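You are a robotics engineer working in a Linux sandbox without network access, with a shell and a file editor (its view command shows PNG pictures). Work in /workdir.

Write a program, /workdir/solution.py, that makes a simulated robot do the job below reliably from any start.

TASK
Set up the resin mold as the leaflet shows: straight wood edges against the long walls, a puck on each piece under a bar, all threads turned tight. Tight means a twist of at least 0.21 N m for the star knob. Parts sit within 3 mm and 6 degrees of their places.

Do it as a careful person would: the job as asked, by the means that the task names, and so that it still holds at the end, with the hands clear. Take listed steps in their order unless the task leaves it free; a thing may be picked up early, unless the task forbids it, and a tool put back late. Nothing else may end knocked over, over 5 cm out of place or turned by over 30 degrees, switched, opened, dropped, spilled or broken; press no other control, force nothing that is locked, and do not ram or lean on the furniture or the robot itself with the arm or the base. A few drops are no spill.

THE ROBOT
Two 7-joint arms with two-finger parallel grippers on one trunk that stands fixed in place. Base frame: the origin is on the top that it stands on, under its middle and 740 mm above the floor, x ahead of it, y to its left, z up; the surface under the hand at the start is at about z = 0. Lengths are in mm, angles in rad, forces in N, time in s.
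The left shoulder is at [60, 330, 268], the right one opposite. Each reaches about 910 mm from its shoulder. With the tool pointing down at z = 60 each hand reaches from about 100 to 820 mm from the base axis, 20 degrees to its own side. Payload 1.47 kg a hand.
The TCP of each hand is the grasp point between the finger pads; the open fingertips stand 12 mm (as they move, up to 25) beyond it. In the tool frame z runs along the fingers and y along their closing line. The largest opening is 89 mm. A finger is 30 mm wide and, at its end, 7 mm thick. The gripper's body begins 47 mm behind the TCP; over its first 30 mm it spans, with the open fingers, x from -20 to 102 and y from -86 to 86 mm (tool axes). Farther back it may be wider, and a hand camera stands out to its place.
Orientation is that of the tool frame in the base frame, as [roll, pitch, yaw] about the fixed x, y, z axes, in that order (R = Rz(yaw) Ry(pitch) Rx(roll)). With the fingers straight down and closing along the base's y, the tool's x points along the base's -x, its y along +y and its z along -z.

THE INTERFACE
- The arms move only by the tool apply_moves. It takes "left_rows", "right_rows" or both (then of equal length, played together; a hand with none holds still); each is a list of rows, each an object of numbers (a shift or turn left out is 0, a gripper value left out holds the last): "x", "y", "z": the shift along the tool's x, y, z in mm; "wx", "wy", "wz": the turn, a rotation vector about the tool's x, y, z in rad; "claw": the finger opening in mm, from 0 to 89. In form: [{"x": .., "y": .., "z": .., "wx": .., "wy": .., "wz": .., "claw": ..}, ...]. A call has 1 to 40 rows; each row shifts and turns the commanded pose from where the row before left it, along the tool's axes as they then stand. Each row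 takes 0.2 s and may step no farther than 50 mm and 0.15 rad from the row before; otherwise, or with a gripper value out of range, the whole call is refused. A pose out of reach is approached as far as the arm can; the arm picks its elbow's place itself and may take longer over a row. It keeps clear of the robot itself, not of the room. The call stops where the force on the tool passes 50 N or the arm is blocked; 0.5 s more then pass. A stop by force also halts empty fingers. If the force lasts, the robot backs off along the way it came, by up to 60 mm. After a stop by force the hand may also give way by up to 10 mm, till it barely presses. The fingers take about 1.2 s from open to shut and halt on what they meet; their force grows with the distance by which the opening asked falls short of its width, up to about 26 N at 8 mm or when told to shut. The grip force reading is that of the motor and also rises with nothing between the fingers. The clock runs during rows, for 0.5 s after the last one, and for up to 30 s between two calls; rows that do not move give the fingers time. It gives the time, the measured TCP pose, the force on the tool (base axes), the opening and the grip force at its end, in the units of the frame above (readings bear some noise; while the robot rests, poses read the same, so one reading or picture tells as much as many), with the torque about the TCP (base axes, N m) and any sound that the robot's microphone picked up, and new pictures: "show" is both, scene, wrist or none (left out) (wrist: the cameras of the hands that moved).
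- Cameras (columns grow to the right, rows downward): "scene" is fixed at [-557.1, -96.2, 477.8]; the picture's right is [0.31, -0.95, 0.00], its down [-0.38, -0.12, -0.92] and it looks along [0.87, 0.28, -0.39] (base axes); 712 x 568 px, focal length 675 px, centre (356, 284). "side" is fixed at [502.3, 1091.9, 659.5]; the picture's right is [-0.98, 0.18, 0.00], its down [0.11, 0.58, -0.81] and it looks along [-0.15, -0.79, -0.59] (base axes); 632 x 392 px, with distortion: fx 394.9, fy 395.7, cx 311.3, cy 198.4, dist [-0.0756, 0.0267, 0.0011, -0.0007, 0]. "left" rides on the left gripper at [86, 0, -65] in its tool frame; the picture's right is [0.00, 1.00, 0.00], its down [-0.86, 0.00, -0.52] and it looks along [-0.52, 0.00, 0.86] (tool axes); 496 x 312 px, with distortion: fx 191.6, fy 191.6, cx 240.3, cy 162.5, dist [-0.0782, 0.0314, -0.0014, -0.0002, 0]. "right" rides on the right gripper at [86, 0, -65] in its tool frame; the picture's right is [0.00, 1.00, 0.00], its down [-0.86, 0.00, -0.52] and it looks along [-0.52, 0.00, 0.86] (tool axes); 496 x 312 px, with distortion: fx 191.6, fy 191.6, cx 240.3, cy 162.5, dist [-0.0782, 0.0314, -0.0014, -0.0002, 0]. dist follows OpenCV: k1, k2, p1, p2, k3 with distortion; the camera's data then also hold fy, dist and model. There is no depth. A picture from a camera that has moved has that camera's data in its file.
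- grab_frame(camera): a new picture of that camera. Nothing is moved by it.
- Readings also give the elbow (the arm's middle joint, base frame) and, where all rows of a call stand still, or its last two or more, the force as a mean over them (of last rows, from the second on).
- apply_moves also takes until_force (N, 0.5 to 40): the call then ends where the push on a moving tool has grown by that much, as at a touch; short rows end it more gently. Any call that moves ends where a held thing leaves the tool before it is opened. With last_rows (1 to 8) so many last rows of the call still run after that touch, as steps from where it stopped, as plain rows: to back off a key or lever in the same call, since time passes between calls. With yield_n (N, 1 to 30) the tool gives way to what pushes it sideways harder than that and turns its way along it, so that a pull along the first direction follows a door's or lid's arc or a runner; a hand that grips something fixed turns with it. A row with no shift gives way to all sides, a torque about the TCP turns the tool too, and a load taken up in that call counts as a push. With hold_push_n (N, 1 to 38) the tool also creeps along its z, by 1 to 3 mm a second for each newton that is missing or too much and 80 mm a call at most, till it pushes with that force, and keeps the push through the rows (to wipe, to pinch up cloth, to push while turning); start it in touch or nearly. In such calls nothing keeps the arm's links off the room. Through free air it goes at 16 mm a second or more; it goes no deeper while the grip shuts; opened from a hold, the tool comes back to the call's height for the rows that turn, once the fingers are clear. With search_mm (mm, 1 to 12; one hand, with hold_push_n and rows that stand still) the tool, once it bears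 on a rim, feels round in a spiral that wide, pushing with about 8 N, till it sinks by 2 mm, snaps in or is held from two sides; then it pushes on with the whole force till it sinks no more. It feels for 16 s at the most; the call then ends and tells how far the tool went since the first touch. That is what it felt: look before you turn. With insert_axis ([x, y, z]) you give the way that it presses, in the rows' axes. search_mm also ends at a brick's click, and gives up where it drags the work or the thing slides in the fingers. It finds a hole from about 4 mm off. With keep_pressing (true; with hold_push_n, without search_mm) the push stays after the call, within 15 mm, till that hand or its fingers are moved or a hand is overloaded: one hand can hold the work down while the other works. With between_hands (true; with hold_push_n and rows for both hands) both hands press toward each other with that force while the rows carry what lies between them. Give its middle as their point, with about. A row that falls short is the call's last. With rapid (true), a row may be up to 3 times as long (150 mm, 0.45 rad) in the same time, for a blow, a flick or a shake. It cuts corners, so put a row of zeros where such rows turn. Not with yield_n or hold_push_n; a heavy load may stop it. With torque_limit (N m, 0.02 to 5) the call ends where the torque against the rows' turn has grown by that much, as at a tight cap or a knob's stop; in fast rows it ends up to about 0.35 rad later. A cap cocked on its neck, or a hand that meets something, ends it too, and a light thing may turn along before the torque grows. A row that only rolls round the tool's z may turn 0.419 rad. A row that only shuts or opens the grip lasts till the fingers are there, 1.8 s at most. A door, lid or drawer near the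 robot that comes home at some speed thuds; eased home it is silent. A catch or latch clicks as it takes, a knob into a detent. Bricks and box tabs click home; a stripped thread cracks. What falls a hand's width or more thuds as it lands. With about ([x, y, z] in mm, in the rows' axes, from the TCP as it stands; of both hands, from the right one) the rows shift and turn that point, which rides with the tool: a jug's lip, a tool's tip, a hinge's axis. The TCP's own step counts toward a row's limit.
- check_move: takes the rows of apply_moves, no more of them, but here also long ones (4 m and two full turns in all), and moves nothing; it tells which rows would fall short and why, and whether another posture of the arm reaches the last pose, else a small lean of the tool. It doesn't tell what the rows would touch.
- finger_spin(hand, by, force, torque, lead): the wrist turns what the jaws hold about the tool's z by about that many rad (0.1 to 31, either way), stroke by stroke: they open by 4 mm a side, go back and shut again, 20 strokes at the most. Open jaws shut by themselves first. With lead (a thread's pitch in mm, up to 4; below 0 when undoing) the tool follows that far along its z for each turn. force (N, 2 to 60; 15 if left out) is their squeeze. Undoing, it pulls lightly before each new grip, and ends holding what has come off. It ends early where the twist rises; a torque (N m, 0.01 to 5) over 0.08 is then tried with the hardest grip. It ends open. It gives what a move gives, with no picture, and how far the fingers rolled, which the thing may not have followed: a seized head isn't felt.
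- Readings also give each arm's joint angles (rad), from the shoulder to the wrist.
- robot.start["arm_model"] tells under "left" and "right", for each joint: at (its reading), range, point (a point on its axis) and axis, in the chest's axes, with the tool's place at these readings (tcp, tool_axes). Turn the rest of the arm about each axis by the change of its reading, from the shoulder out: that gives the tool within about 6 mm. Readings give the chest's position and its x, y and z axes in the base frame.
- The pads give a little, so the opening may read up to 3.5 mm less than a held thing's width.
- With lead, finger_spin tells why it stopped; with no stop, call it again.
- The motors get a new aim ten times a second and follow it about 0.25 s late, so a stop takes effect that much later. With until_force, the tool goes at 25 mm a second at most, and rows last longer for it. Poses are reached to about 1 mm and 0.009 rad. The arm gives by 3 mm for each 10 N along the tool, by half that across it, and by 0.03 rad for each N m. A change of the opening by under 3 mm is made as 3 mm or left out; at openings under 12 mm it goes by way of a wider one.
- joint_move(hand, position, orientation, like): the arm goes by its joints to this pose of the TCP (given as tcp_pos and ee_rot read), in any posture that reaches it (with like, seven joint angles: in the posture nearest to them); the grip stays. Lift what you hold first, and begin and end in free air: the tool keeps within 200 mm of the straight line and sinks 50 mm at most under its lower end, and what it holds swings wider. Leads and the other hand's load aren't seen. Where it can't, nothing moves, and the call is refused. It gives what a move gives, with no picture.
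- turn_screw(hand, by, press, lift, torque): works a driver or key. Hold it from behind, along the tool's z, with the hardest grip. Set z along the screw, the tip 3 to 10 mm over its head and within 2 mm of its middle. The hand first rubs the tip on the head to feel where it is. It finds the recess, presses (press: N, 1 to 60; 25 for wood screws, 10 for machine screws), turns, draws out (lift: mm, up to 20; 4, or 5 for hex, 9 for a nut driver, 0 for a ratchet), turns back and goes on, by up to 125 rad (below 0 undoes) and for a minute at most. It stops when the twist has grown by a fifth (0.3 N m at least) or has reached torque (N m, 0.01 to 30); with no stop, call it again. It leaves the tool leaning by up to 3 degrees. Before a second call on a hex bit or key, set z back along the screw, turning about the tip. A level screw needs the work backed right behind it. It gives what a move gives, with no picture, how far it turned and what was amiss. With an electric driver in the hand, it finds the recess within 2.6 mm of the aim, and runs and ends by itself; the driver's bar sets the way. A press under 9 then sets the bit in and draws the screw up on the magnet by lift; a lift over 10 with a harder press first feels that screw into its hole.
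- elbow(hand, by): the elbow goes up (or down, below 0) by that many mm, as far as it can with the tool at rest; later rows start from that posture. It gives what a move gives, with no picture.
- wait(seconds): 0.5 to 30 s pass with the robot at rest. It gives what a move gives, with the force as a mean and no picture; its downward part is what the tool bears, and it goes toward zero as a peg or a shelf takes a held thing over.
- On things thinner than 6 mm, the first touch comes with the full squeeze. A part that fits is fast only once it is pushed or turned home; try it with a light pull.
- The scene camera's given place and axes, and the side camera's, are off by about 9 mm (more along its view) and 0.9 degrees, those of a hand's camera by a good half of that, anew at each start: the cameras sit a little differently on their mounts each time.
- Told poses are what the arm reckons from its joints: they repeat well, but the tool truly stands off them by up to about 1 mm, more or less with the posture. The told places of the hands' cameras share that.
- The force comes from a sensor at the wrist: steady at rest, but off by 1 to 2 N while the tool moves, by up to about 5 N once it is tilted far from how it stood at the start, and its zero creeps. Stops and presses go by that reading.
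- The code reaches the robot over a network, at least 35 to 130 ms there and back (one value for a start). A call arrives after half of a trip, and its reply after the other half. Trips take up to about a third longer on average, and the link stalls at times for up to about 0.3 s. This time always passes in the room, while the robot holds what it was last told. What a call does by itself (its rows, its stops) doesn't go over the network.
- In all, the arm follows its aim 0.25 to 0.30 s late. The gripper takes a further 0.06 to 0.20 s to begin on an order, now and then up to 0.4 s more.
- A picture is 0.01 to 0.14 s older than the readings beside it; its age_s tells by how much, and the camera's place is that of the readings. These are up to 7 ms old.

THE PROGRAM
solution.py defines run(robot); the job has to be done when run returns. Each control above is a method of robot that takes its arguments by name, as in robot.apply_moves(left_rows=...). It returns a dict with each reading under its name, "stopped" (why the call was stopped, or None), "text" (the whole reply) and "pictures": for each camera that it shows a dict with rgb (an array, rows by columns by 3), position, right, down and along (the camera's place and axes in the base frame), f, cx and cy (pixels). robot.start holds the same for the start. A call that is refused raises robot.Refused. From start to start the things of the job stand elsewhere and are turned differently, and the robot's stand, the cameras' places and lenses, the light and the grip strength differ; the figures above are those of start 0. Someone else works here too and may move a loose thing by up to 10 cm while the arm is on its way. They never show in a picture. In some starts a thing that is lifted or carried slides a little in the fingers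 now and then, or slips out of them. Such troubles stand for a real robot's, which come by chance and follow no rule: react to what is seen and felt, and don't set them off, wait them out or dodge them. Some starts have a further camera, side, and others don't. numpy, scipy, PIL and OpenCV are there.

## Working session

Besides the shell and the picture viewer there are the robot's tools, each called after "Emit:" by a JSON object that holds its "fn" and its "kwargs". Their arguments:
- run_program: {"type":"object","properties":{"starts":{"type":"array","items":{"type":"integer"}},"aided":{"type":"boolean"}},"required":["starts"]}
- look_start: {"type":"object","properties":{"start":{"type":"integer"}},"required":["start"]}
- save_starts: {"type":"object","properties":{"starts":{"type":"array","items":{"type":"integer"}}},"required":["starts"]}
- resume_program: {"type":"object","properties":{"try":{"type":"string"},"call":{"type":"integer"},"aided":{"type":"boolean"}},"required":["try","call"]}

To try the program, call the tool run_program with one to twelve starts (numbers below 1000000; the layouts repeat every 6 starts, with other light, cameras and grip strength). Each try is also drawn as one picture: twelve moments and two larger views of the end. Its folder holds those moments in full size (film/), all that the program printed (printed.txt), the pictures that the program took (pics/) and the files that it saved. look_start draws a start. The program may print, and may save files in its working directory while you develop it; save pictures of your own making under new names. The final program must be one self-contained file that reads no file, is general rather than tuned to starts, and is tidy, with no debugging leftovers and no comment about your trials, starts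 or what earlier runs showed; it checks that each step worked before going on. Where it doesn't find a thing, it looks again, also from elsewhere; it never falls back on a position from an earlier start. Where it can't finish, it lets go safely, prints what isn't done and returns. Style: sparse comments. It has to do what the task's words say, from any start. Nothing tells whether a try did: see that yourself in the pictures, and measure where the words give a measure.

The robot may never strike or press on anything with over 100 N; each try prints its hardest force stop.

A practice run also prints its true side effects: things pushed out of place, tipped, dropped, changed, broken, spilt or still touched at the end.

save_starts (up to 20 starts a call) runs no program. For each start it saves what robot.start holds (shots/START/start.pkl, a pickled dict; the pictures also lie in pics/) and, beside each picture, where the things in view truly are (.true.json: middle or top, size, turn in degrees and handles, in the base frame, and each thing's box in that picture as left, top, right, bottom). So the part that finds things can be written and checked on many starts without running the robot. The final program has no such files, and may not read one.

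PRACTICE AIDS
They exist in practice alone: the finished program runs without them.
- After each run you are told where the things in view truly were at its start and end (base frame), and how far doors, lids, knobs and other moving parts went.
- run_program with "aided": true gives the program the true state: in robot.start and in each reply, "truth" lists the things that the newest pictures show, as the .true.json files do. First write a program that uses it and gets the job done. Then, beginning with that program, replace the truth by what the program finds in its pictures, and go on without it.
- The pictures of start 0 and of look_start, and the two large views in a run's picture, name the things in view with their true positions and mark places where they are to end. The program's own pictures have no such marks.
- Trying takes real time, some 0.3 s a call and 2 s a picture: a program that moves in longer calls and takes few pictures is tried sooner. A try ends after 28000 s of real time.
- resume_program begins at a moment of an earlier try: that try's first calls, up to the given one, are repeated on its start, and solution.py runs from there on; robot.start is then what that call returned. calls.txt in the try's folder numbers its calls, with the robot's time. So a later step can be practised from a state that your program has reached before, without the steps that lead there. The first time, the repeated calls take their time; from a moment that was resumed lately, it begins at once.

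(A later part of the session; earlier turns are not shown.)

```bash
cd /workdir; cat dev/x_tight.py; cat dev/x_run.py; sed -n 1,430p src/m6_job.py
```

```text
# practice only: measures at the end what twist each knob resists
_work=Job.work
def probe(self,arm,T):
    arm.glide(raised(T, 30)); arm.glide(T, size=4, until_force=6)
    arm.claw(0); zero=arm.rows([{},{},{}])[arm.name+'_torque'][2]; y0=yaw_of(arm.pose); out=[]
    for i in range(14):
        r=arm.rows([{'wz':0.012},{},{}]); tq=r[arm.name+'_torque'][2]-zero
        out.append(f'{(yaw_of(arm.pose)-y0+np.pi)%(2*np.pi)-np.pi:.3f}:{tq:.2f}')
        if abs(tq)>0.3: break
    log('PROBE',arm.opening,*out)
    arm.claw(45)
def work(self):
    _work(self)
    Job.retighten=probe
    for part in [p for p in self.world.parts if p.kind is KNOB]: self.finish(part)
Job.work=work
_run,_Job=run,Job
def run(robot):
    import sys; sys.path.insert(0,'/workdir/dev')
    from rec import Rec
    import state
    resumed=robot.start['time_s']>0
    robot=Rec(robot); G=globals()
    def say(*a):
        robot.say(*a)
        if a[0]=='@': state.dump(robot.job,G,f'state{robot.n}.pkl')
        if a[0]=='@' and not robot.w.get('told'):
            robot.w['told']=1; robot.say([(p.kind.name,*p.pose[:2,3].round().tolist()) for p in robot.job.world.parts],*[a.mount for a in robot.job.arms])
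    def make(r):
        G['Job']=_Job
        if resumed:
            job=state.load(G,r,open('/workdir/dev/resume.txt').read().strip()); _Job.survey=lambda s:None; job.grasps={k:grasps(k) for k in GRIPS}; job.ways_in={}
            for a in job.arms: a.read(r.start)
        else: job=_Job(r)
        r.job=job; return job
    G['log']=say; G['Job']=make
    try: _run(robot)
    finally: robot.save(); print('calls',robot.n,'time',round(robot.t))


# ---------------------------------------------------------------- grasps

THREAD = 6.5  # way of a knob from where its thread takes to its seat, in as many turns
TORQUE = 0.32  # N m
WOOD_GAP = 18.0  # room for a finger between a wall and a piece of wood
PUSH_GAP = 18.0  # from a part to the middle of the shut fingers, as they come down beside it
ENTRY = {LONG: STUD_TOP, CROSS: 55, WALNUT: 55, MAPLE: 55, PUCK: 55, BAR: STUD_TOP, KNOB: STUD_TOP}

# Per kind: offset of the best grip, heights of the fingertips above its underside, greatest tilt for fitting it.
GRIPS = {LONG: (0, (18, 27), 0.3), CROSS: (0, (18, 27), 0.3), WALNUT: (10, (11,), 0.3), MAPLE: (-10, (11,), 0.3),
         PUCK: (0, (3.5, 2), 0.6), BAR: (0, (2,), 0.3), KNOB: (0, (6,), 0)}


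class Grasp:
    """A tool pose in a part's frame, with the sides of the part that are up when it is taken and when it is left."""

    def __init__(self, tips, width, play, cost, fits=False, up=Z, then=Z):
        self.pose = tips @ at(z=-reach_of_tips(width))
        self.width, self.opening = width, width + 2 * play
        self.cost, self.fits, self.up, self.then = cost, fits, up, then


def plain_grasps(kind):
    middle, lows, most_tilt = GRIPS[kind]
    offsets = np.array([0, -0.125, 0.125, -0.25, 0.25, -0.45, 0.45]) * kind.half[0] * (1 if kind.ways else 2.3)
    if kind in WOOD:
        offsets = np.r_[offsets[:3], np.array([-34, -20, 20, 34]) - middle]
    flips = (0, np.pi) if kind.ways == 1 else (0,)
    for offset, flip, tilt, low, play in itertools.product(offsets, flips, (0, 0.26, 0.52, 0.75, -0.35, -0.52), lows, (6, 3)):
        y = kind.points[abs(kind.points[:, 0] - middle - offset) < 15, 1]
        tips = (middle + offset, (y.max() + y.min()) / 2, low + 15 * np.sin(abs(tilt)))
        if kind.ways or tips[2] - offset * np.tan(tilt) < kind.height - 3.5:
            cost = 4 * abs(offset) / kind.half[0] + 4 * abs(tilt) + (low != lows[0]) + (6 - play) / 3
            fits = 0 <= tilt <= most_tilt and abs(offset) <= 0.26 * kind.half[0]
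            yield Grasp(tool_pose(tips, flip, tilt), np.ptp(y) + 2 * (kind is KNOB), play, cost, fits)


def quarter_turns(kind):
    """The sides that are up before and after each turn that rights a part. From its side or back it goes on end first."""
    lying = [Y, -Y] * bool(kind.ways) + [-Z] * (not kind.reversible)
    pairs = []
    for pair in [(X, Z), (-X, Z), *itertools.product(lying, (X, -X))]:
        if not any(np.allclose(pair @ T[:3, :3], other) for other in pairs for T in kind.turns(True)):
            pairs.append(pair)
    return pairs


def toppled_grasp(kind, up, toward, then, lean, flip, shift, low):
    """A grasp that leans from one side of a part toward another; None unless it holds and clears the table."""
    y, z = flip * np.cross(up, toward), -up * np.cos(lean) - toward * np.sin(lean)
    tips = kind.centre + shift * kind.half[0] * X + (18 - 2 * low) * z
    if up[0] and then[0]:
        tips = tips + up * max(0, kind.half[0] - 30)
    for side in (up, then):
        tips = tips + side * max(0, ((kind.skin - tips) @ side).min() + low + 15 * norm(np.cross(side, z)))
    T = frame(np.c_[np.cross(y, z), y, z], tips)
    P = apply(inv(T), kind.skin)
    P = P[(abs(P[:, 0]) < 15) & (P[:, 2] < 0)]
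    pads = [P[s * P[:, 1] > (s * P[:, 1]).max() - 0.5] for s in (1, -1)] if len(P) else []
    depth = min((-pad[abs(pad[:, 0]) < 10, 2].min(initial=0) for pad in pads), default=0)
    if depth < 3.5:
        return None
    cost = 4 * abs(shift) + 3 * abs(lean - np.pi / 4 * (1 - up @ then)) + 12 / depth + (low - 2) / 5
    T = T @ at(y=(P[:, 1].max() + P[:, 1].min()) / 2)
    grasp = Grasp(T, np.ptp(P[:, 1]) + 2 * (kind is KNOB), 9 - low / 2, cost, False, up, then)
    balls = hand_balls(grasp.opening)
    C, r = apply(grasp.pose, balls[:, :3]), balls[:, 3]
    floor = min((C @ side - r).min() - (kind.skin @ side).min() for side in (up, then))
    return grasp if floor > 0.5 and (kind.distance(C) - r)[r > 9].min() > 5 else None


def grasps(kind):
    """The plain grasps, and those that turn a toppled part by a quarter or carry it as it lies."""
    found = list(plain_grasps(kind))
    shifts = (0, -0.3, 0.3, -0.6, 0.6) if kind.ways else (0, -0.4, 0.4)
    for (up, toward), *options in itertools.product(quarter_turns(kind), (1, -1), shifts, (2, 7)):
        found += [toppled_grasp(kind, up, toward, toward, lean, *options) for lean in np.radians([15, 30, 45, 60, 75])]
        found += [toppled_grasp(kind, up, toward, up, lean, *options) for lean in (0, 0.35)]
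    return sorted(filter(None, found), key=lambda g: g.cost)


def detour(up):
    """The cost of the turns that are still needed with that side up."""
    return 0 if up[2] > 0 else 15 if up[0] else 30


def pushes(part, heading):
    """Costs and tool poses in a part's frame that set the shut fingers behind it, to push it that way."""
    kind = part.kind
    P = apply(at(yaw=-heading) @ part.pose, kind.skin)
    (behind, _, bottom), (_, _, top) = P.min(0), P.max(0)
    steady = np.ptp(P[:, 0]) > 0.45 * (top - bottom) and not (kind.foot and upright(part.pose))
    for aside, flip, tilt in itertools.product((0, -6, 6, -11, 11), (1, -1), (0, 0.3, 0.52, -0.35, -0.52)):
        tips = behind - PUSH_GAP, P[:, 1].mean() + aside, max(bottom, 0) + 3 + 15 * np.sin(abs(tilt))
        T = at(yaw=heading) @ tool_pose(tips, flip * np.pi / 2, tilt) @ at(z=-reach_of_tips(0))
        if steady and tips[2] < top - 4:
            yield 4 * abs(tilt) + abs(aside) / 5, inv(part.pose) @ T


def clearing(kind, pose, T):
    """How far a hand at T rises to carry a part in that pose clear of the rest, or to get clear of the part."""
    bottom, top = kind.span(pose)
    return max(HOVER - bottom, top + 45 - T[2, 3])


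def finishing_grips(kind):
    """Costs and tool poses about a knob on its stud, or about a piece of wood together with its wall."""
    if kind is KNOB:
        return [(0, turn @ tool_pose((0, 0, 9 + reach_of_tips(31)), 0)) for turn in kind.turns()]
    return [(4 * tilt, tool_pose((GRIPS[kind][0], -LONG.half[1], 17 + 15 * np.sin(tilt)), flip, tilt)
             @ at(z=-reach_of_tips(OPEN))) for flip in (0, np.pi) for tilt in (0, 0.26)]


def sweep(q):
    """The postures of a wrist that turns a knob."""
    return [np.r_[q[:6], turn] for turn in np.linspace(-2.5, 2.5, 6)]


class Stop:
    """Where a hand takes or leaves a part: the part's pose and the arm's postures from above it down to it."""

    def __init__(self, cost, pose, track, thing):
        self.cost, self.pose, self.track, self.thing = cost, pose, track, thing


def cheapest(stops):
    return min(filter(None, stops), key=lambda s: s.cost, default=None)


# ---------------------------------------------------------------- the job

class Job:
    def __init__(self, robot):
        self.robot = robot
        self.arms = [Arm(robot, name) for name in ("left", "right")]
        self.world = World([arm.chain.shoulder for arm in self.arms])
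        for arm, other in zip(self.arms, self.arms[::-1]):
            arm.world, arm.other = self.world, other
        self.active = self.arms[0]
        self.views = []
        self.ways_in = {}
        self.way_back = None
        self.grasps = {kind: grasps(kind) for kind in GRIPS}

    # Getting about

    def parking(self, arm, postures, later=()):
        """Where the other arm may wait while this one goes through the postures, the best place first."""
        other = arm.other
        way = np.concatenate([np.linspace(a, b, 5) for a, b in zip([arm.q, *postures, *later], [*postures, *later])])
        Q = np.r_[other.q[None], other.parks()]
        moving = np.arange(len(Q)) > 0
        outside = np.maximum(0, -self.world.lookup(self.world.inset, other.chain.frames(Q)[3], -200))
        needed, now = arm.apart(np.array(postures), Q), arm.apart(arm.q[None], Q)
        cost = (crowding(arm.apart(way, Q) / 3) + 2 * crowding(needed) + outside / 100
                + 0.3 * norm(Q - other.q) + (crowding(other.gap(Q, True)) + 1 + other.dread(Q)) * moving)
        return [Q[i] for i in np.argsort(cost) if needed[i] > 17 and (now[i] > 25 or not i)]

    def go(self, arm, postures, later=(), retreat=True):
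        """Brings the arm to the first posture, with room for the rest and, if it can be had, for the later ones."""
        other, goal = arm.other, postures[0]
        for park in self.parking(arm, postures, later)[:4]:
            was, other.q = other.q, park
            possible = arm.route(goal)
            other.q = was
            if possible and ((park == was).all() or other.route(park)):
                other.travel(park)
                self.active = arm
                return arm.travel(goal)
        for park in self.parking(other, [other.q])[1:2] if retreat else ():
            arm.travel(park)
            return self.go(arm, postures, later, False)
        arm.shunned.append(goal)
        raise Trouble(f"the {arm.name} arm finds no free way")

    def visit(self, options, parking=True):
        """Brings a hand to the cheapest of the (cost, arm, pose) options that it can reach."""
        least, best = np.inf, None
        for cost, arm, T in sorted(options, key=lambda o: o[0]):
            if cost > least - 0.5:
                break
            strain, track = arm.station([T], not parking) if arm.hand_gap(T, arm.opening) > 25 else (np.inf, None)
            if cost + strain < least and arm.gap(track, True, not parking)[0] > 20:
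                cost += strain + (arm.intrusion(track) if parking else 0)
                least, best = (cost, (arm, track[0])) if cost < least else (least, best)
        if best is None:
            raise Trouble("there is no free pose to look from")
        arm, goal = best
        if parking:
            self.go(arm, [goal])
        else:
            arm.travel(goal)
        return arm

    # Looking

    def look_at(self, point, distance=280, arms=None, heading=None, unlike=()):
        options, point = [], lifted(point[:2], 10)
        seen = np.array([unit(point - view.pose[:3, 3]) for view in unlike]).reshape(-1, 3)
        for arm, yaw, tilt, far in itertools.product(
                arms or self.arms, np.arange(12) * np.pi / 6, (0.5, 0.25, 0, -0.25), (1, 1.3)):
            R = tool_pose((0, 0, 0), yaw, tilt)
            camera = R @ CAMERA
            T = frame(R[:3, :3], point - camera[:3, 3] - far * distance * camera[:3, 2])
            aside = 0 if heading is None else 3 * (1 - np.cos(yaw - heading))
            alike = 10 * np.exp(10 * (seen @ camera[:3, 2] - 1)).sum()
            options.append((4 * (0.5 - tilt) + 4 * (far - 1) + aside + alike + (arm is not self.active), arm, T))
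        return self.visit(options).look()

    def look_around(self, headings, spot):
        """Pictures from above everything, over table that has been seen."""
        for yaw, arm in itertools.product(headings, self.arms):
            self.world.map_table(self.views)
            side = np.sign(arm.chain.shoulder[1])
            places = grid((200, -80), (500, 400), 40).reshape(-1, 2)
            try:
                self.visit([(norm(p - spot) / 40, arm, tool_pose((p[0], side * p[1], 330), -side * yaw))
                            for p in places], parking=False)
            except Trouble:
                continue
            self.views.append(arm.look())

    def survey(self):
        world = self.world
        for arm in self.arms:
            self.views.append(View(self.robot.start["pictures"][arm.name], arm))
            arm.claw(OPEN)
            if arm.pose[2, 3] < 325:
                arm.glide(raised(arm.pose, 330 - arm.pose[2, 3]))
        for spot in ((320, 160), (440, 80), (240, 280)):
            self.look_around(np.radians([150, 60, -30, -120]), spot)
            found = detect(self.views, BASE, ((-100, -900), (1000, 900)), lambda P: P[..., 2] < 0)
            if found and found[0][0] > 1.2:
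                world.base = calibrate(self.views, found[0][1], self.arms)[0]
                world.leaflet = find_leaflet(self.views, world.base)
                if world.leaflet is not None:
                    break
        else:
            raise Trouble("the base or the leaflet was not found")
        if world.base[:2, 1] @ world.leaflet[:2, 1] < 0:
            world.base = world.base @ at(yaw=np.pi)
        self.update_parts()
        for arm in self.arms:
            for k, distance in enumerate((215, 260, 215, 260)):
                try:
                    self.views.append(self.look_at(world.base[:3, 3], distance, [arm], yaw_of(world.base) + k * np.pi / 2))
                except Trouble:
                    continue
        world.base = calibrate(self.views, world.base, self.arms)[0]
        self.take_stock()
        world.map_fixtures()
        self.views = []

    def update_parts(self):
        """Keeps the parts that are certain, and seeks the others in the pictures at hand."""
        world = self.world
        world.parts = [p for p in world.parts if p.sure]
        world.map_table(self.views)
        inside = world.cells[world.inset > 0]
        hints = []
        for kind, slots in STEPS:
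            missing = len(slots) - sum(p.kind is kind for p in world.parts)
            for score, T in detect(self.views, kind, (inside.min(0), inside.max(0)), world.taken) if missing else ():
                if missing and score > 0.9 and world.taken(apply(T, lifted(kind.inside, 1))).mean() < 0.15:
                    world.parts.append(self.settle(kind, T))
                    missing -= 1
                elif missing:
                    hints.append(T[:2, 3])
        world.map_clutter(self.views)
        return hints

    def settle(self, kind, T):
        """A detection refined in its best pictures."""
        def quality(view):
            return view.closeness(T[:2, 3]) * np.prod(shares(view, kind, T))

        views = sorted(self.views, key=quality)[-3:]
        T = right_way_round(views, kind, T)
        return Part(kind, slide_pose(views, kind, T, (3, 2, 2))[0], quality(views[-1]) > 0.4)

    def take_stock(self):
        """Looks until every part has been seen from close by. Those not found are entered below the table."""
        world, tried = self.world, []
        for _ in range(30):
            hints = self.update_parts()
            missing = [kind for kind, slots in STEPS for _ in slots[sum(p.kind is kind for p in world.parts):]]
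            doubtful = [p.pose[:2, 3] for p in world.parts if not p.sure]
            spots = doubtful + (hints + world.lookouts(world.base[:2, 3]) if missing else [])
            spots = [s for s in spots if all(norm(s - t) > 110 for t in tried)]
            if not spots:
                break
            group = [s for s in doubtful if norm(s - spots[0]) < 200]
            tried.append((spots[0] + np.mean(group + spots[:1], 0)) / 2)
            try:
                self.views.append(self.look_at(tried[-1]))
            except Trouble:
                continue
        for part in world.parts:
            part.sure = True
        world.parts += [Part(kind, raised(world.base, -500), False) for kind in missing]

    def seek(self, part, effort):
        """Finds a part anew, however it lies: about its last place first, then further off."""
        world, kind, tried = self.world, part.kind, []
        part.slot, last = None, apply(part.pose, kind.centre)[:2]
        for spot in [last, *world.lookouts(last)]:
            if len(tried) == effort or any(norm(spot - t) < 150 for t in tried):
                continue
            tried.append(spot)
            views = []
            for _ in range(7):
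                try:
                    views.append(self.look_at(spot, 225 + kind.half[0] / 2, unlike=views))
                except Trouble:
                    continue
                ballots = world.ballots(views[-4:], part, spot)
                places = densest(world.traces(ballots, spot), kind.half[0] + 10)
                log("traces", kind.name, spot, len(places))
                if len(places) > 5:
                    spot = places[:, :2].mean(0)
                elif len(views) > (len(tried) == 1):
                    break
                if len(places) > 5 and len(views) > 2:
                    T = any_pose(ballots, kind, places, upright(part.pose), lambda S: -7 < world.clearance(part, S) < 5)
                    votes = votes_for(ballots, kind, T)
                    log("found", kind.name, apply(T, kind.centre), T[2, :3], yaw_of(T), votes)
                    if votes[0] > max(0.4, 0.68 * votes.sum()) and world.clearance(part, T) > -7:
                        part.pose, part.sure = right_way_round(views, kind, T), True
                        return

    # Planning

    def stop(self, arm, kind, grip, pose, opening, thing, skip, extra=()):
        """Plans the way down to a grip on a part at the pose; extra tool poses must be reached afterwards."""
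        T, balls = pose @ grip, hand_balls(opening)
        if (norm(T[:2, 3] - arm.chain.shoulder[:2]) > 950 or (apply(T, balls[:, :3])[:, 2] < balls[:, 3]).any()
                or not len(arm.chain.postures(T, 40))):
            return None
        rise = clearing(kind, pose, T)
        gap = min(arm.hand_gap(above(T, h), opening, skip) for h in np.r_[0, 10, np.linspace(20, rise, 5)])
        if gap < 1 or arm.hand_gap(raised(T, rise), OPEN, skip) < 3:
            return None
        cost, track = arm.station([raised(T, rise), T, *extra])
        if cost < np.inf:
            cost += max(0, 5 - gap) / 2 + arm.intrusion(track[::2])
        return Stop(cost, pose, track, thing) if cost < np.inf else None

    def take_stop(self, arm, grasp, parts):
        stops = []
        for part in parts:
            poses = part.pose @ np.array(part.kind.turns(True))
            level = poses[:, 2, :3] @ grasp.up
            stops += [self.stop(arm, part.kind, grasp.pose, pose, grasp.opening, part, (part,))
                      for pose in poses[level > max(0.6, level.max() - 0.05)]]
        return cheapest(stops)

    def leave_stop(self, arm, grasp, kind, slots, skip):
        """The best way to one of the slots; remembered until something moves."""
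        if (arm, grasp) not in self.ways_in:
            self.ways_in[arm, grasp] = cheapest(
                self.stop(arm, kind, grasp.pose, self.world.base @ slot @ at(y=WOOD_GAP * (kind in WOOD)) @ turn,
                          grasp.width + 5, slot, skip) for slot in slots for turn in kind.turns())
        return self.ways_in[arm, grasp]

    def direct_plan(self, kind, parts, slots):
        """The cheapest way for one hand to take one of the parts straight to one of the slots."""
        best = None
        for grasp, arm in itertools.product(self.grasps[kind], self.arms):
            if best and grasp.cost > best[0] - 4:
                break
            leave = grasp.fits and self.leave_stop(arm, grasp, kind, slots, parts)
            take = leave and self.take_stop(arm, grasp, parts)
            if take:
                cost = grasp.cost + take.cost + leave.cost + (arm is not self.active)
                if not best or cost < best[0]:
                    best = cost, arm, grasp, take, leave
        return best

    def onward_cost(self, part, pose, slots):
        """What the next move toward a slot would cost with the part in that pose; infinite where there is none."""
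        was, part.pose = part.pose, pose
        if upright(pose):
            cost = (self.direct_plan(part.kind, [part], slots) or [np.inf])[0]
        else:
            turning = [g for g in self.grasps[part.kind] if not g.up @ g.then]
            cost = min((take[0] for take in itertools.islice(self.takes(turning, [part]), 3)), default=np.inf)
        part.pose = was
        return cost

    def takes(self, grasps, parts):
        for grasp, arm, part in itertools.product(grasps, self.arms, parts):
            stop = self.take_stop(arm, grasp, [part])
            if stop:
                yield grasp.cost + stop.cost, arm, grasp, stop

    def free_spots(self, part, rest):
        """Poses on bare table with room for the hand all round, the handiest first."""
        world, size = self.world, np.ptp(apply(rest, part.kind.skin), axis=0)
        cells = world.cells[::3, ::3][(world.inset[::3, ::3] > 50) & (world.cells[::3, ::3, 0] > 60)]
        reach = np.array([norm(cells - s[:2]) for s in world.shoulders])
        cost = ((norm(cells - part.pose[:2, 3]) + norm(cells - world.base[:2, 3])) / 400
                + np.maximum(0, abs(reach - 470) - 170).sum(0) / 150)
        room = np.minimum(world.distance(lifted(world.cells, 5), (part,)), world.inset)
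        spots = []
        for yaw in np.arange(0, 2 * np.pi, np.pi / 6) if part.kind.ways else [0]:
            outline = lifted(rim(rectangle(*size[:2]), 12)[0], 0) @ rz(yaw).T
            least = world.lookup(room, lifted(cells, 0)[:, None] + outline, 0).min(1)
            total = cost + 0.3 * (1 - np.cos(yaw - yaw_of(part.pose))) + np.maximum(0, max(60, size[2] * 0.6) - least) / 30
            spots += [(c, at(*p, 0, yaw)) for c, p in zip(total[least > 28], cells[least > 28])]
        return [T for _, T in sorted(spots, key=lambda s: s[0])]

    def fetch_plan(self, kind, parts, slots):
        """A way to move or turn one of the parts onto a spot from which it can go on."""
        spots, tries, best = {}, Counter(), None
        for cost, arm, grasp, take in sorted(self.takes(self.grasps[kind], parts), key=lambda t: t[0] + detour(t[2].then)):
            part, rest, tested = take.thing, kind.rest(grasp.then), []
            key, cost = (part, *grasp.then), cost + detour(grasp.then)
            tries[key] += 1
            if key not in spots:
                spots[key] = self.free_spots(part, rest)
            for spot in spots[key][:600] if tries[key] <= max(4, 12 / len(parts)) else ():
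                if len(tested) == 4 or (best and cost > best[0] - 9.5):
                    break
                if any(norm(between(spot, T) * [1, 1, 1, 0, 0, 60]) < 70 for T in tested):
                    continue
                leave = cheapest(self.stop(arm, kind, grasp.pose, spot @ turn @ rest, grasp.opening, None, (part,))
                                 for turn in kind.turns())
                if leave:
```

```bash
cd /workdir; sed -n 430,860p src/m6_job.py
```

```text
                if leave:
                    tested.append(spot)
                    total = cost + leave.cost + self.onward_cost(part, leave.pose, slots)
                    if total < (best[0] if best else np.inf):
                        best = total, arm, grasp, take, leave
        return best

    def push_plan(self, kind, parts, slots):
        """A way to push one of the parts along the table to where a hand has room to take it."""
        world, hand_gap, shifts = self.world, self.active.hand_gap, []
        turns = np.linspace(0, 2 * np.pi, 4 if kind.ways else 16, endpoint=False)
        for part, turn, length in itertools.product(parts, turns, (30, 60, 90)):
            heading = yaw_of(part.pose) + turn
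            shift = length * rz(heading)[:, 0]
            P = apply(part.pose, kind.skin[:400]) + np.linspace(0, 1, 9)[:, None, None] * shift
            room = np.minimum(world.distance(P, (part,)), world.lookup(world.inset, P, 0)).min(1)
            if room.min() > min(room[0], 6) - 4:
                gain = min(room[-1], 30) + min(world.body_distance(P[-1]).min(), 90) / 2
                shifts.append((gain, part, heading, shift))
        plans = []
        for gain, part, heading, shift in sorted(shifts, key=lambda s: -s[0]):
            options, stroke = [], shift + (PUSH_GAP - 10) * unit(shift)
            for (cost, grip), arm in itertools.product(pushes(part, heading), self.arms):
                way = [at(*stroke * t) @ part.pose @ grip for t in (0, 0.25, 0.5, 0.75, 1)]
                if min(hand_gap(T, 0, (part,)) for T in way) > 2:
                    stop = self.stop(arm, kind, grip, part.pose, 0, part, (part,), [way[-1], raised(way[-1], HOVER)])
                    options += [(cost + stop.cost - gain / 5, arm, grip, stop, stroke)] if stop else []
            if options:
                plans.append(min(options, key=lambda o: o[0]))
                if self.onward_cost(part, at(*shift) @ part.pose, slots) < np.inf:
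                    return plans[-1]
            if len(plans) == 6:
                break
        return min(plans, key=lambda o: o[0], default=None)

    # Handling

    def confirm(self, part, view):
        """Measures a loose part anew; anything unexpected is trouble."""
        kind = part.kind
        T, count = slide_pose([view], kind, part.pose, (8, 4, 2, 2))
        part.sure = shares(view, kind, T)[1] > 0.7 and count >= 10
        if not part.sure:
            raise Trouble(f"the {kind.name} is not where it was")
        part.pose = T
        return T

    def approach(self, arm, grip, opening, stop, later=()):
        """Brings the hand close over a loose part, with the opening given; returns the grip's pose on the part."""
        part = stop.thing
        turn = inv(part.pose) @ stop.pose
        self.go(arm, stop.track, later)
        if arm.opening < OPEN - 4:
            arm.claw(OPEN)
        view = arm.look()
        with arm.at_risk(stop.track[0]):
            T = self.confirm(part, view) @ turn @ grip
        if right_way_round([view], part.kind, part.pose) is not part.pose:
            part.pose = part.pose @ at(yaw=np.pi)
            raise Trouble(f"the {part.kind.name} lies the other way round")
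        arm.claw(opening)
        with arm.at_risk(stop.track[0]):
            if not arm.reaches(above(T, 50), T):
                raise Trouble(f"the {arm.name} hand does not get down to the {part.kind.name}")
            arm.glide(above(T, 50), above(T, 36))
        return T

    def take(self, arm, grasp, stop, later):
        part = stop.thing
        turn = inv(part.pose) @ stop.pose
        self.approach(arm, grasp.pose, grasp.opening, stop, later)
        T = self.confirm(part, arm.look()) @ turn @ grasp.pose
        with arm.at_risk(stop.track[0]):
            if arm.hand_gap(T, grasp.opening, (part,)) < 0:
                raise Trouble(f"there is no room for the fingers beside the {part.kind.name}")
            part.sure = False
            arm.glide(above(T, 28), T, size=4, until_force=6)
            arm.claw(0)
            if not -4.5 < arm.opening - grasp.width < 2.5:
                raise Trouble(f"the {part.kind.name} was not gripped")
        part.pose, part.sure = part.pose @ turn, True
        arm.held, arm.in_hand, arm.grip = part, inv(grasp.pose), arm.opening
        self.way_back = grasp, Stop(0, part.pose, stop.track, None)
        arm.glide(raised(T, 10), raised(T, clearing(part.kind, part.pose, T)), size=(5, 25))

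    def push(self, arm, grip, stop, stroke):
        part = stop.thing
        T = self.approach(arm, grip, 0, stop)
        part.sure = False
        with arm.at_risk(stop.track[0]):
            arm.glide(T, size=4, until_force=6)
            part.pose = at(*stroke) @ part.pose
            arm.glide(at(*stroke) @ T, size=4, until_force=10)
            arm.glide(at(*-8 * unit(stroke)) @ arm.aim)
            arm.rise()
            arm.claw(OPEN)

    def measure_held(self, arm, view):
        """Corrects the held part's pose in the hand: slightly, unless the picture shows that it slid.

        Returns the count of matching points.
        """
        kind, expected = arm.held.kind, view.tool @ arm.in_hand
        turns = np.r_[1, 1, 1, np.full(3, bool(kind.ways))]
        axes = expected if abs(arm.in_hand[1, 2]) < 0.7 else expected @ frame(kind.rest(Y)[:3, :3], kind.centre)
        T, count = fit_pose([view], kind, expected, turns * [0.5, 0.4, 0.3, 0.002, 0.002, 0.004], (3, 2, 2), "all", axes)
        slid, more = fit_pose([view], kind, expected, turns * [3, 0.5, 3, 0.004, 0.05, 0.008], (12, 6, 3, 2), "all", axes)
        log("held", between(expected, T), count, between(expected, slid), more)
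        moved = more > 1.3 * count + 3 and (kind.ways or norm(between(expected, slid)) > 2)
        arm.in_hand = inv(view.tool) @ (slid if moved else T)
        return max(count, more)

    def measure_mold(self, view, guesses=()):
        """Refits the base and what sits loosely on its studs, also from guesses at a new place.

        Tells whether the picture bears the result out.
        """
        world = self.world
        walls = [p for p in world.parts if p.kind in (LONG, BAR) and p.slot is not None]

        def fit(base, slack, reaches):
            def model(y):
                T = base @ twist(y[:6])
                poses = [T @ p.slot @ at(dx, dy, 0, turn) for p, (dx, dy, turn) in zip(walls, y[6:].reshape(-1, 3))]
                return [(view, view.pose, pose) for pose in (T, *poses)]

            sigma = [slack, slack, 0.5, 0.001, 0.001, 0.01 * slack] + [0.4, 0.4, 0.005] * len(walls)
            return (base, *robust_fit(model, len(sigma), [BASE] + [p.kind for p in walls], sigma, reaches, "top"))

        fits = [fit(world.base, 1, (6, 3, 2))] + [fit(T, 8, (12, 8, 4, 2)) for T in guesses]
        base, x, spread, count = max(fits, key=lambda f: f[3])
        log("base", between(world.base, base @ twist(x[:6])), count, spread[:2], *[f[3] for f in fits[:len(guesses) * 9]])
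        if count < 40 or spread[:2].max() > 0.93:
            return False
        world.move_base(base @ at(x[0], x[1], 0, x[5]))
        for wall, (dx, dy, turn) in zip(walls, x[6:].reshape(-1, 3)):
            wall.pose = world.base @ wall.slot @ at(dx, dy, 0, turn)
        return True

    def place_of(self, kind, slot):
        """Where a slot is now; cross walls and wood go by the long walls."""
        T = self.world.base @ slot
        if kind not in (CROSS, *WOOD):
            return T
        ends = [apply(p.pose @ inv(p.slot), np.array([slot[0, 3], p.slot[1, 3], 0]))
                for p in self.world.parts if p.kind is LONG]
        left, right = sorted(apply(inv(self.world.base), np.array(ends)).tolist(), key=lambda p: -p[1])
        x, y, _ = np.add(left, right) / 2
        return self.world.base @ at(x, y, 0, (right[0] - left[0]) / 136) @ at(-slot[0, 3]) @ slot

    def set_down(self, arm, grasp, stop):
        """Sets the held part down where the stop says, off the mold's slots."""
        part = arm.held
        self.go(arm, stop.track)
        self.measure_held(arm, arm.look())
        T = stop.pose @ inv(arm.in_hand)
        with arm.at_risk(stop.track[0]):
            if not arm.reaches(raised(T, 12), T):
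                raise Trouble(f"the {arm.name} hand does not get down with the {part.kind.name}")
            arm.move(raised(T, 16), size=5, until_force=6)
            if self.lower(arm, T) > 25:
                raise Trouble(f"something is in the way of the {part.kind.name}")
        part.pose, arm.held = stop.pose, None
        arm.claw(grasp.opening)
        self.confirm(part, self.step_back(arm, part))

    def fit(self, arm, grasp, stop):
        """Lowers the held part into its slot; where it does not go in, feels round for the place."""
        part, slot = arm.held, stop.thing
        kind, offset = part.kind, inv(self.world.base @ slot) @ stop.pose
        entry, screwing = ENTRY[kind] - stop.pose[2, 3], kind is KNOB
        postures = [*stop.track, *(sweep(stop.track[-1]) if screwing else ())]
        self.go(arm, postures)
        matches = []
        for attempt, nudge in enumerate([(0, 0), (0, 0), *circle(1.2, 6), *circle(2.2, 8)]):
            view = arm.look()
            matches.append(self.measure_held(arm, view))
            if attempt > 1 and kind.ways and matches[-1] < 0.6 * matches[1]:
                raise Trouble(f"the {kind.name} has turned in the fingers")
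            if not self.measure_mold(view) and not attempt:
                self.find_mold(arm)
                self.go(arm, postures)
            goal = self.place_of(kind, slot) @ offset
            T = goal @ at(*nudge) @ inv(arm.in_hand)
            log("off", between(raised(T, arm.pose[2, 3] - T[2, 3]), arm.pose))
            with arm.at_risk(stop.track[0]):
                if not attempt and not arm.reaches(raised(T, entry + 12), T):
                    raise Trouble(f"the {arm.name} hand does not get down with the {kind.name}")
            arm.move(raised(T, entry + 12), raised(T, entry + 4), size=(5, 2), until_force=6)
            if attempt:
                if self.lower(arm, raised(T, THREAD * screwing)) < (3.5 if screwing else 10):
                    break
                arm.glide(raised(arm.aim, T[2, 3] + entry + 12 - arm.aim[2, 3]), size=8)
        else:
            raise Trouble(f"the {kind.name} did not go in")
        part.pose, part.slot, arm.held = goal, slot, None
        if screwing:
            self.tighten(arm)
        else:
            arm.claw(grasp.width + 5)
        self.inspect(arm, part, kind not in WOOD)

    def step_back(self, arm, part):
        """Rises from a part that was let go, and looks at it."""
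        arm.glide(raised(arm.aim, 10), raised(arm.aim, clearing(part.kind, part.pose, arm.aim)), size=(5, 25))
        return arm.look()

    def inspect(self, arm, part, finished):
        """Measures whether a part that was let go on the mold sits where it should."""
        kind, view = part.kind, self.step_back(arm, part)
        self.measure_mold(view)
        place, turns = self.place_of(kind, part.slot), bool(kind.ways)
        guess = place if finished else part.pose
        T, count = fit_pose([view], kind, guess, [2, 2, 0, 0, 0, 0.03 * turns], (6, 3, 2))
        high = between(guess, fit_pose([view], kind, guess, [1, 1, 3, 0, 0.03, 0.03 * turns], (6, 3, 2), "all")[0])
        off = between(place, T)
        log("free z", high)
        log("left at", off, count, np.array(shares(view, kind, T)))
        part.sure = kind is KNOB or shares(view, kind, T)[1] > 0.75
        if not part.sure:
            raise Trouble(f"the {kind.name} is not where it was left")
        # Studs and grooves set the place of the rest, provided that they are down.
        aside = norm(off[:2]) if kind is PUCK else off[1] if kind in WOOD else 0
        error = max(aside, high[2] + abs(high[4]) * kind.half[0] / 2 - 1.5) - 0.4 * part.misfits
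        part.done = finished and error < 1.8
        part.pose = place if part.done else T
        if finished and not part.done:
            part.misfits += 1
            log("misfit", error)
            if kind not in (KNOB, *WOOD):
                part.slot = None

    def lower(self, arm, T):
        """Goes down as long as a light push gets it further; tells how far above T it ends."""
        for force in (5, 8, 10):
            drop = arm.aim[2, 3] - T[2, 3]
            marks = [max(drop - 8, 6), 6, -6] if drop > 6 else [-6]
            arm.move(*[raised(arm.aim, h - drop) for h in marks], size=(1.2, 4, 1.5)[-len(marks):], until_force=force)
            left = arm.pose[2, 3] - T[2, 3]
            log("left", left)
            if left < 2 or left > drop - 0.6 or (left < 10 and force > 5):
                break
        return left

    def finish(self, part):
        """Presses a piece of wood against its wall, or takes hold of a knob again to tighten it."""
        kind, mold = part.kind, [p for p in self.world.parts if p.slot is not None]
        place = self.place_of(kind, part.slot)
        options = [(cost + (arm is not self.active), arm, grip, self.stop(arm, kind, grip, place, OPEN, part, mold))
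                   for arm in self.arms for cost, grip in finishing_grips(kind)]
        options = [(cost + stop.cost, arm, grip, stop) for cost, arm, grip, stop in options if stop]
        if not options:
            raise Trouble(f"no hand gets to the {kind.name} on the mold")
        arm, grip, stop = min(options, key=lambda o: o[0])[1:]
        postures = [*stop.track, *(sweep(stop.track[-1]) if kind is KNOB else ())]
        self.go(arm, postures)
        arm.claw(OPEN if kind in WOOD else 45)
        if not self.measure_mold(arm.look()):
            self.find_mold(arm)
            self.go(arm, postures)
        place = self.place_of(kind, part.slot)
        T = place @ grip
        with arm.at_risk(stop.track[0]):
            if kind is KNOB:
                self.retighten(arm, T)
            else:
                part.sure = False
                self.pinch(arm, T, between(place, part.pose)[1] * place[:3, 1], kind)
        self.inspect(arm, part, True)

    def pinch(self, arm, T, gap, kind):
        """Sets one finger behind a piece of wood and one outside its wall, and shuts the gap between the two."""
        span = 2 * kind.half[1] + 2 * LONG.half[1]
        start = at(*unit(gap) * max(0, norm(gap) + 3 - (OPEN - span) / 2)) @ T
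        arm.glide(raised(start, 55))
        arm.glide(start, size=4, until_force=6)
        arm.move(T, size=2, until_force=10)
        arm.claw(0)
        log("pinch", arm.opening - span, arm.force)
        if not -4.5 < arm.opening - span < 1:
            raise Trouble(f"the {kind.name} does not lie against its wall")
        arm.claw(span + 6)

    def retighten(self, arm, T):
        arm.glide(raised(T, 30))
        arm.glide(T, size=4, until_force=6)
        arm.read(arm.call("finger_spin", hand=arm.name, by=-2, lead=-1.0))
        arm.claw(0)
        self.tighten(arm)

    def tighten(self, arm):
        """Runs the knob down in long strokes of the wrist, then turns it tight."""
        step, way = np.pi / 8, arm.chain.sign[6]
        for _ in range(int(2.5 * THREAD)):
            count = int((2.5 - way * arm.q[6]) / step)
            if count > 0 and arm.rows([{"wz": step}] * count, torque_limit=0.1)["stopped"]:
                break
            count = int((2.5 + way * arm.q[6]) / step) // 2 * 2
            arm.rows([{"claw": 40.0}, {"z": count / 16}] + [{"wz": -step}] * count + [{"claw": 0.0}, {}])
            log("stroke", arm.pose[:3, 3], arm.q[6], arm.opening, arm.force)
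        for _ in range(4):
            reply = arm.read(arm.call("finger_spin", hand=arm.name, by=12, torque=TORQUE, lead=1.0))
            log("spin", arm.pose[:3, 3], reply["stopped"], reply.get("fingers rolled"))
            if "torque asked" in str(reply["stopped"]):
                return
        raise Trouble("the star knob did not get tight")

    def advance(self, kind, slots):
        """Moves one part of the kind onward; those that lie astray come first."""
        parts = [p for p in self.world.parts if p.kind is kind and not p.done]
        for part in parts:
            if not part.sure:
                self.retrieve(part, slots)
            if part.slot is not None:
                return self.finish(part)
        astray = [p for p in parts if p.pose[2, 3] > 5 or not upright(p.pose)]
        groups = [group for group in (astray, [p for p in parts if p not in astray]) if group]
        for group in groups:
            self.ways_in = {}
            plan = self.direct_plan(kind, group, slots)
            if not plan and any(self.ways_in.values()):
                plan = self.fetch_plan(kind, group, slots)
            if plan:
                arm, grasp, take, leave = plan[1:]
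                log(kind.name, arm.name, take.pose[:2, 3].round(), "->", leave.pose[:2, 3].round(), "slot" if leave.thing is not None else "spot",
                      round(grasp.cost, 1), round(take.cost, 1), round(leave.cost, 1), take.track[-1], leave.track[-1], *[grasp.up, grasp.then, grasp.pose[:3, 2], grasp.pose[:3, 3]] * (not grasp.fits))
                self.take(arm, grasp, take, leave.track[[0, -1]])
                return (self.set_down if leave.thing is None else self.fit)(arm, grasp, leave)
        plan = any(self.ways_in.values()) and self.push_plan(kind, parts, slots)
        if plan:
            log("push plan", plan[0], plan[1].name, plan[3].pose[:2, 3], plan[4][:2], plan[3].track[-1])
            return self.push(*plan[1:])
        for arm in self.arms:
            arm.shunned.clear()
        for part in parts:
            part.sure = False
        raise Trouble(f"no hand can bring a {kind.name} to its place")

    def retrieve(self, part, slots):
        """Seeks a part all over the table. Wood that lies in its compartment is left there."""
        self.seek(part, 30)
        if not part.sure:
            raise Trouble(f"a {part.kind.name} was not found")
        for slot in slots if part.kind in WOOD else ():
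            if (abs(between(self.place_of(part.kind, slot), part.pose) - [0, 11, 0, 0, 0, 0]) < [5, 14, 5, 0.2, 0.1, 0.15]).all():
                part.slot = slot

    def find_mold(self, arm=None):
        """Seeks the mold about its last place. For an arm that is about to work on it, a new place is trouble."""
        world, was = self.world, self.world.base
        view = self.look_at(was[:3, 3], 330, arm and [arm])
        found = detect([view], BASE, (was[:2, 3] - 290, was[:2, 3] + 290), lambda P: P[..., 2] < 0, "solid")
        self.measure_mold(view, [was] + [T @ at(yaw=np.pi * (T[:2, 0] @ was[:2, 0] < 0)) for _, T in found[:1]])
        if arm and norm(between(was, world.base) * [1, 1, 1, 0, 0, 100]) > 4:
            raise Trouble("the base was moved")

    def recover(self, kind):
        """Puts back what is held, lifts the hand clear, and checks on the mold and on other parts near the hand."""
        arm = self.active
        if arm.held:
            arm.rise()
            self.set_down(arm, *self.way_back)
        near = arm.pose[:2, 3]
        arm.claw(min(OPEN, arm.opening + 5))
        arm.rise()
        arm.claw(OPEN)
        self.find_mold()
        view = self.look_at(near)
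        neighbours = [p for p in self.world.parts if p.sure and p.slot is None and norm(p.pose[:2, 3] - near) < 220]
        for part in neighbours:
            seen, matching = shares(view, part.kind, part.pose)
            part.sure = seen < 0.5 or matching > 0.7
        for part in neighbours:
            if not part.sure and part.kind is not kind:
                self.seek(part, 1)

    def open_slots(self, slots):
        return [s for s in slots if not any(p.slot is s and p.done for p in self.world.parts)]

    def work(self):
        troubled = False
        for kind, slots in STEPS:
            for arm in self.arms:
                arm.shunned.clear()
            for _ in range(4 * len(slots) + 8):
                if not self.open_slots(slots):
                    break
                try:
                    if troubled:
                        self.recover(kind)
                    troubled = False
                    log("@")
                    self.advance(kind, self.open_slots(slots))
                except (Trouble, ValueError) as trouble:
                    log("trouble", trouble)
                    print(f"Trying again: {trouble}")
                    troubled = True
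            if self.open_slots(slots):
                raise Trouble(f"a {kind.name} could not be fitted")

    def let_go(self):
        """Sets down what is still held, right where it is, and takes the hand clear."""
        arm = self.active
        if arm.held:
            arm.move(raised(arm.aim, -arm.held.kind.span(arm.aim @ arm.in_hand)[0] - 5), size=4, until_force=5)
            arm.held = None
        arm.claw(min(OPEN, arm.opening + 5))
        arm.rise()


def run(robot):
    job = Job(robot)
    try:
        job.survey()
        job.work()
    except (Trouble, ValueError) as trouble:
        print(f"Stopped: {trouble}")
    try:
        job.let_go()
    except Trouble as trouble:
        print(f"The hand may not be clear: {trouble}")
    missing = [f"{len(job.open_slots(slots))} x {kind.name}" for kind, slots in STEPS if job.open_slots(slots)]
    print("Not done: " + ", ".join(missing) if missing else "The mold is set up.")
```

```bash
cd /workdir; grep -h "spin " runs/030_*/log.txt | cut -c1-250; grep -n "finger_spin" runs/030_start79/trace.txt | cut -c1-900; ls runs/030_start79; cat runs/030_start79/printed.txt
```

```text
c480 p114 spin [377.2 129.2 94.14] the twist at the wrist rose to the torque asked for 0.17
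c517 p119 spin [459.3 204.1 94.21] the twist at the wrist rose to the torque asked for 0.02
c558 p124 spin [283 228.3 95.36] the twist at the wrist rose to the torque asked for 0.17
c604 p129 spin [367.4 305 93.99] the twist at the wrist rose to the torque asked for 0.35
c442 p110 spin [437.9 -244.3 95.42] the twist at the wrist rose to the torque asked for 0.02
c479 p115 spin [442.4 -69.04 95.16] the twist at the wrist rose to the torque asked for 0.17
c519 p120 spin [526 -143.1 94.91] the twist at the wrist rose to the torque asked for 0.35
c561 p125 spin [352.9 -170.3 93.98] the twist at the wrist rose to the torque asked for 0.17
c468 p114 spin [382.9 109.3 94.95] the twist at the wrist rose to the torque asked for 0.17
c508 p119 spin [286 204.2 94.62] the twist at the wrist rose to the torque asked for 0.02
c549 p124 spin [461.3 186.1 95.14] the twist at the wrist rose to the torque asked for 0.02
c604 p132 spin [363.6 284.4 94.27] the twist at the wrist rose to the torque asked for 0.02
c457 p115 spin [469.2 157.2 94.59] the twist at the wrist rose to the torque asked for 0.17
c497 p120 spin [391.4 75.07 94.05] the twist at the wrist rose to the torque asked for 0.79
c539 p125 spin [292.4 166.4 96.11] the twist at the wrist rose to the torque asked for 0.17
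c594 p133 spin [366.1 248.9 94.93] the twist at the wrist rose to the torque asked for 0.02
c595 p132 spin [408 115 93.64] the twist at the wrist rose to the torque asked for 0.26
c636 p137 spin [299.9 199.7 94.2] the twist at the wrist rose to the torque asked for 0.02
c674 p142 spin [478.9 202.4 94.08] the twist at the wrist rose to the torque asked for 0.35
c717 p147 spin [372.3 285.6 95.85] the twist at the wrist rose to the torque asked for 0.17
c499 p122 spin [387.4 57.33 94.24] the twist at the wrist rose to the torque asked for 0.02
c556 p130 spin [295.8 157.3 94.08] the twist at the wrist rose to the torque asked for 0.02
c614 p138 spin [470.2 131.1 94.22] the twist at the wrist rose to the torque asked for 0.17
c655 p143 spin [379.3 232.6 94.95] the twist at the wrist rose to the torque asked for 0.77
499:499 t=1009.2 finger_spin left {'by': 12, 'torque': 0.32, 'lead': 1.0} real=31.5 p=[386.5, 56.9, 94.4] F=[-1.3, -0.8, -0.3] T=[0.12, -0.19, -0.01] w=44.5 g=0.1 q=[0.36, 0.07, 0.34, 2.39, -0.05, 0.68, -0.02] STOP the twist at the wrist rose to the torque asked for TEXT fingers rolled: 0.017 | strokes: 2 | stopped: the twist at the wrist rose to the torque asked for
556:556 t=1147.7 finger_spin right {'by': 12, 'torque': 0.32, 'lead': 1.0} real=35.1 p=[296.1, 157.8, 94.5] F=[0.2, -0.4, -0.6] T=[0.05, 0.02, 0.0] w=44.5 g=0.2 q=[1.35, 0.41, -0.26, 1.92, 0.14, 0.83, 0.64] STOP the twist at the wrist rose to the torque asked for TEXT fingers rolled: 0.017 | strokes: 2 | stopped: the twist at the wrist rose to the torque asked for
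614:614 t=1293.6 finger_spin right {'by': 12, 'torque': 0.32, 'lead': 1.0} real=33.7 p=[469.5, 131.4, 94.8] F=[0.9, 0.0, -0.6] T=[-0.02, 0.13, -0.01] w=44.8 g=0.2 q=[0.71, 0.64, 0.17, 1.54, -0.12, 0.97, -0.37] STOP the twist at the wrist rose to the torque asked for TEXT fingers rolled: 0.175 | strokes: 2 | stopped: the twist at the wrist rose to the torque asked for
655:655 t=1413.3 finger_spin right {'by': 12, 'torque': 0.32, 'lead': 1.0} real=42.4 p=[378.9, 232.6, 95.6] F=[0.9, 0.0, -0.4] T=[-0.02, 0.12, -0.01] w=47.7 g=0.1 q=[1.23, 0.75, -0.24, 1.36, 0.19, 1.05, 1.87] STOP the twist at the wrist rose to the torque asked for TEXT fingers rolled: 0.768 | strokes: 2 | stopped: the twist at the wrist rose to the torque asked for
calls.txt
film
film.png
log.txt
pics
pics.pkl
printed.txt
solution.py
state106.pkl
state126.pkl
state146.pkl
state167.pkl
state184.pkl
state210.pkl
state220.pkl
state242.pkl
state252.pkl
state274.pkl
state284.pkl
state305.pkl
state315.pkl
state335.pkl
state361.pkl
state384.pkl
state403.pkl
state423.pkl
state443.pkl
state464.pkl
state501.pkl
state52.pkl
state558.pkl
state616.pkl
state71.pkl
trace.txt
Trying again: the walnut piece slipped out
The mold is set up.
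calls 754 time 1540
```

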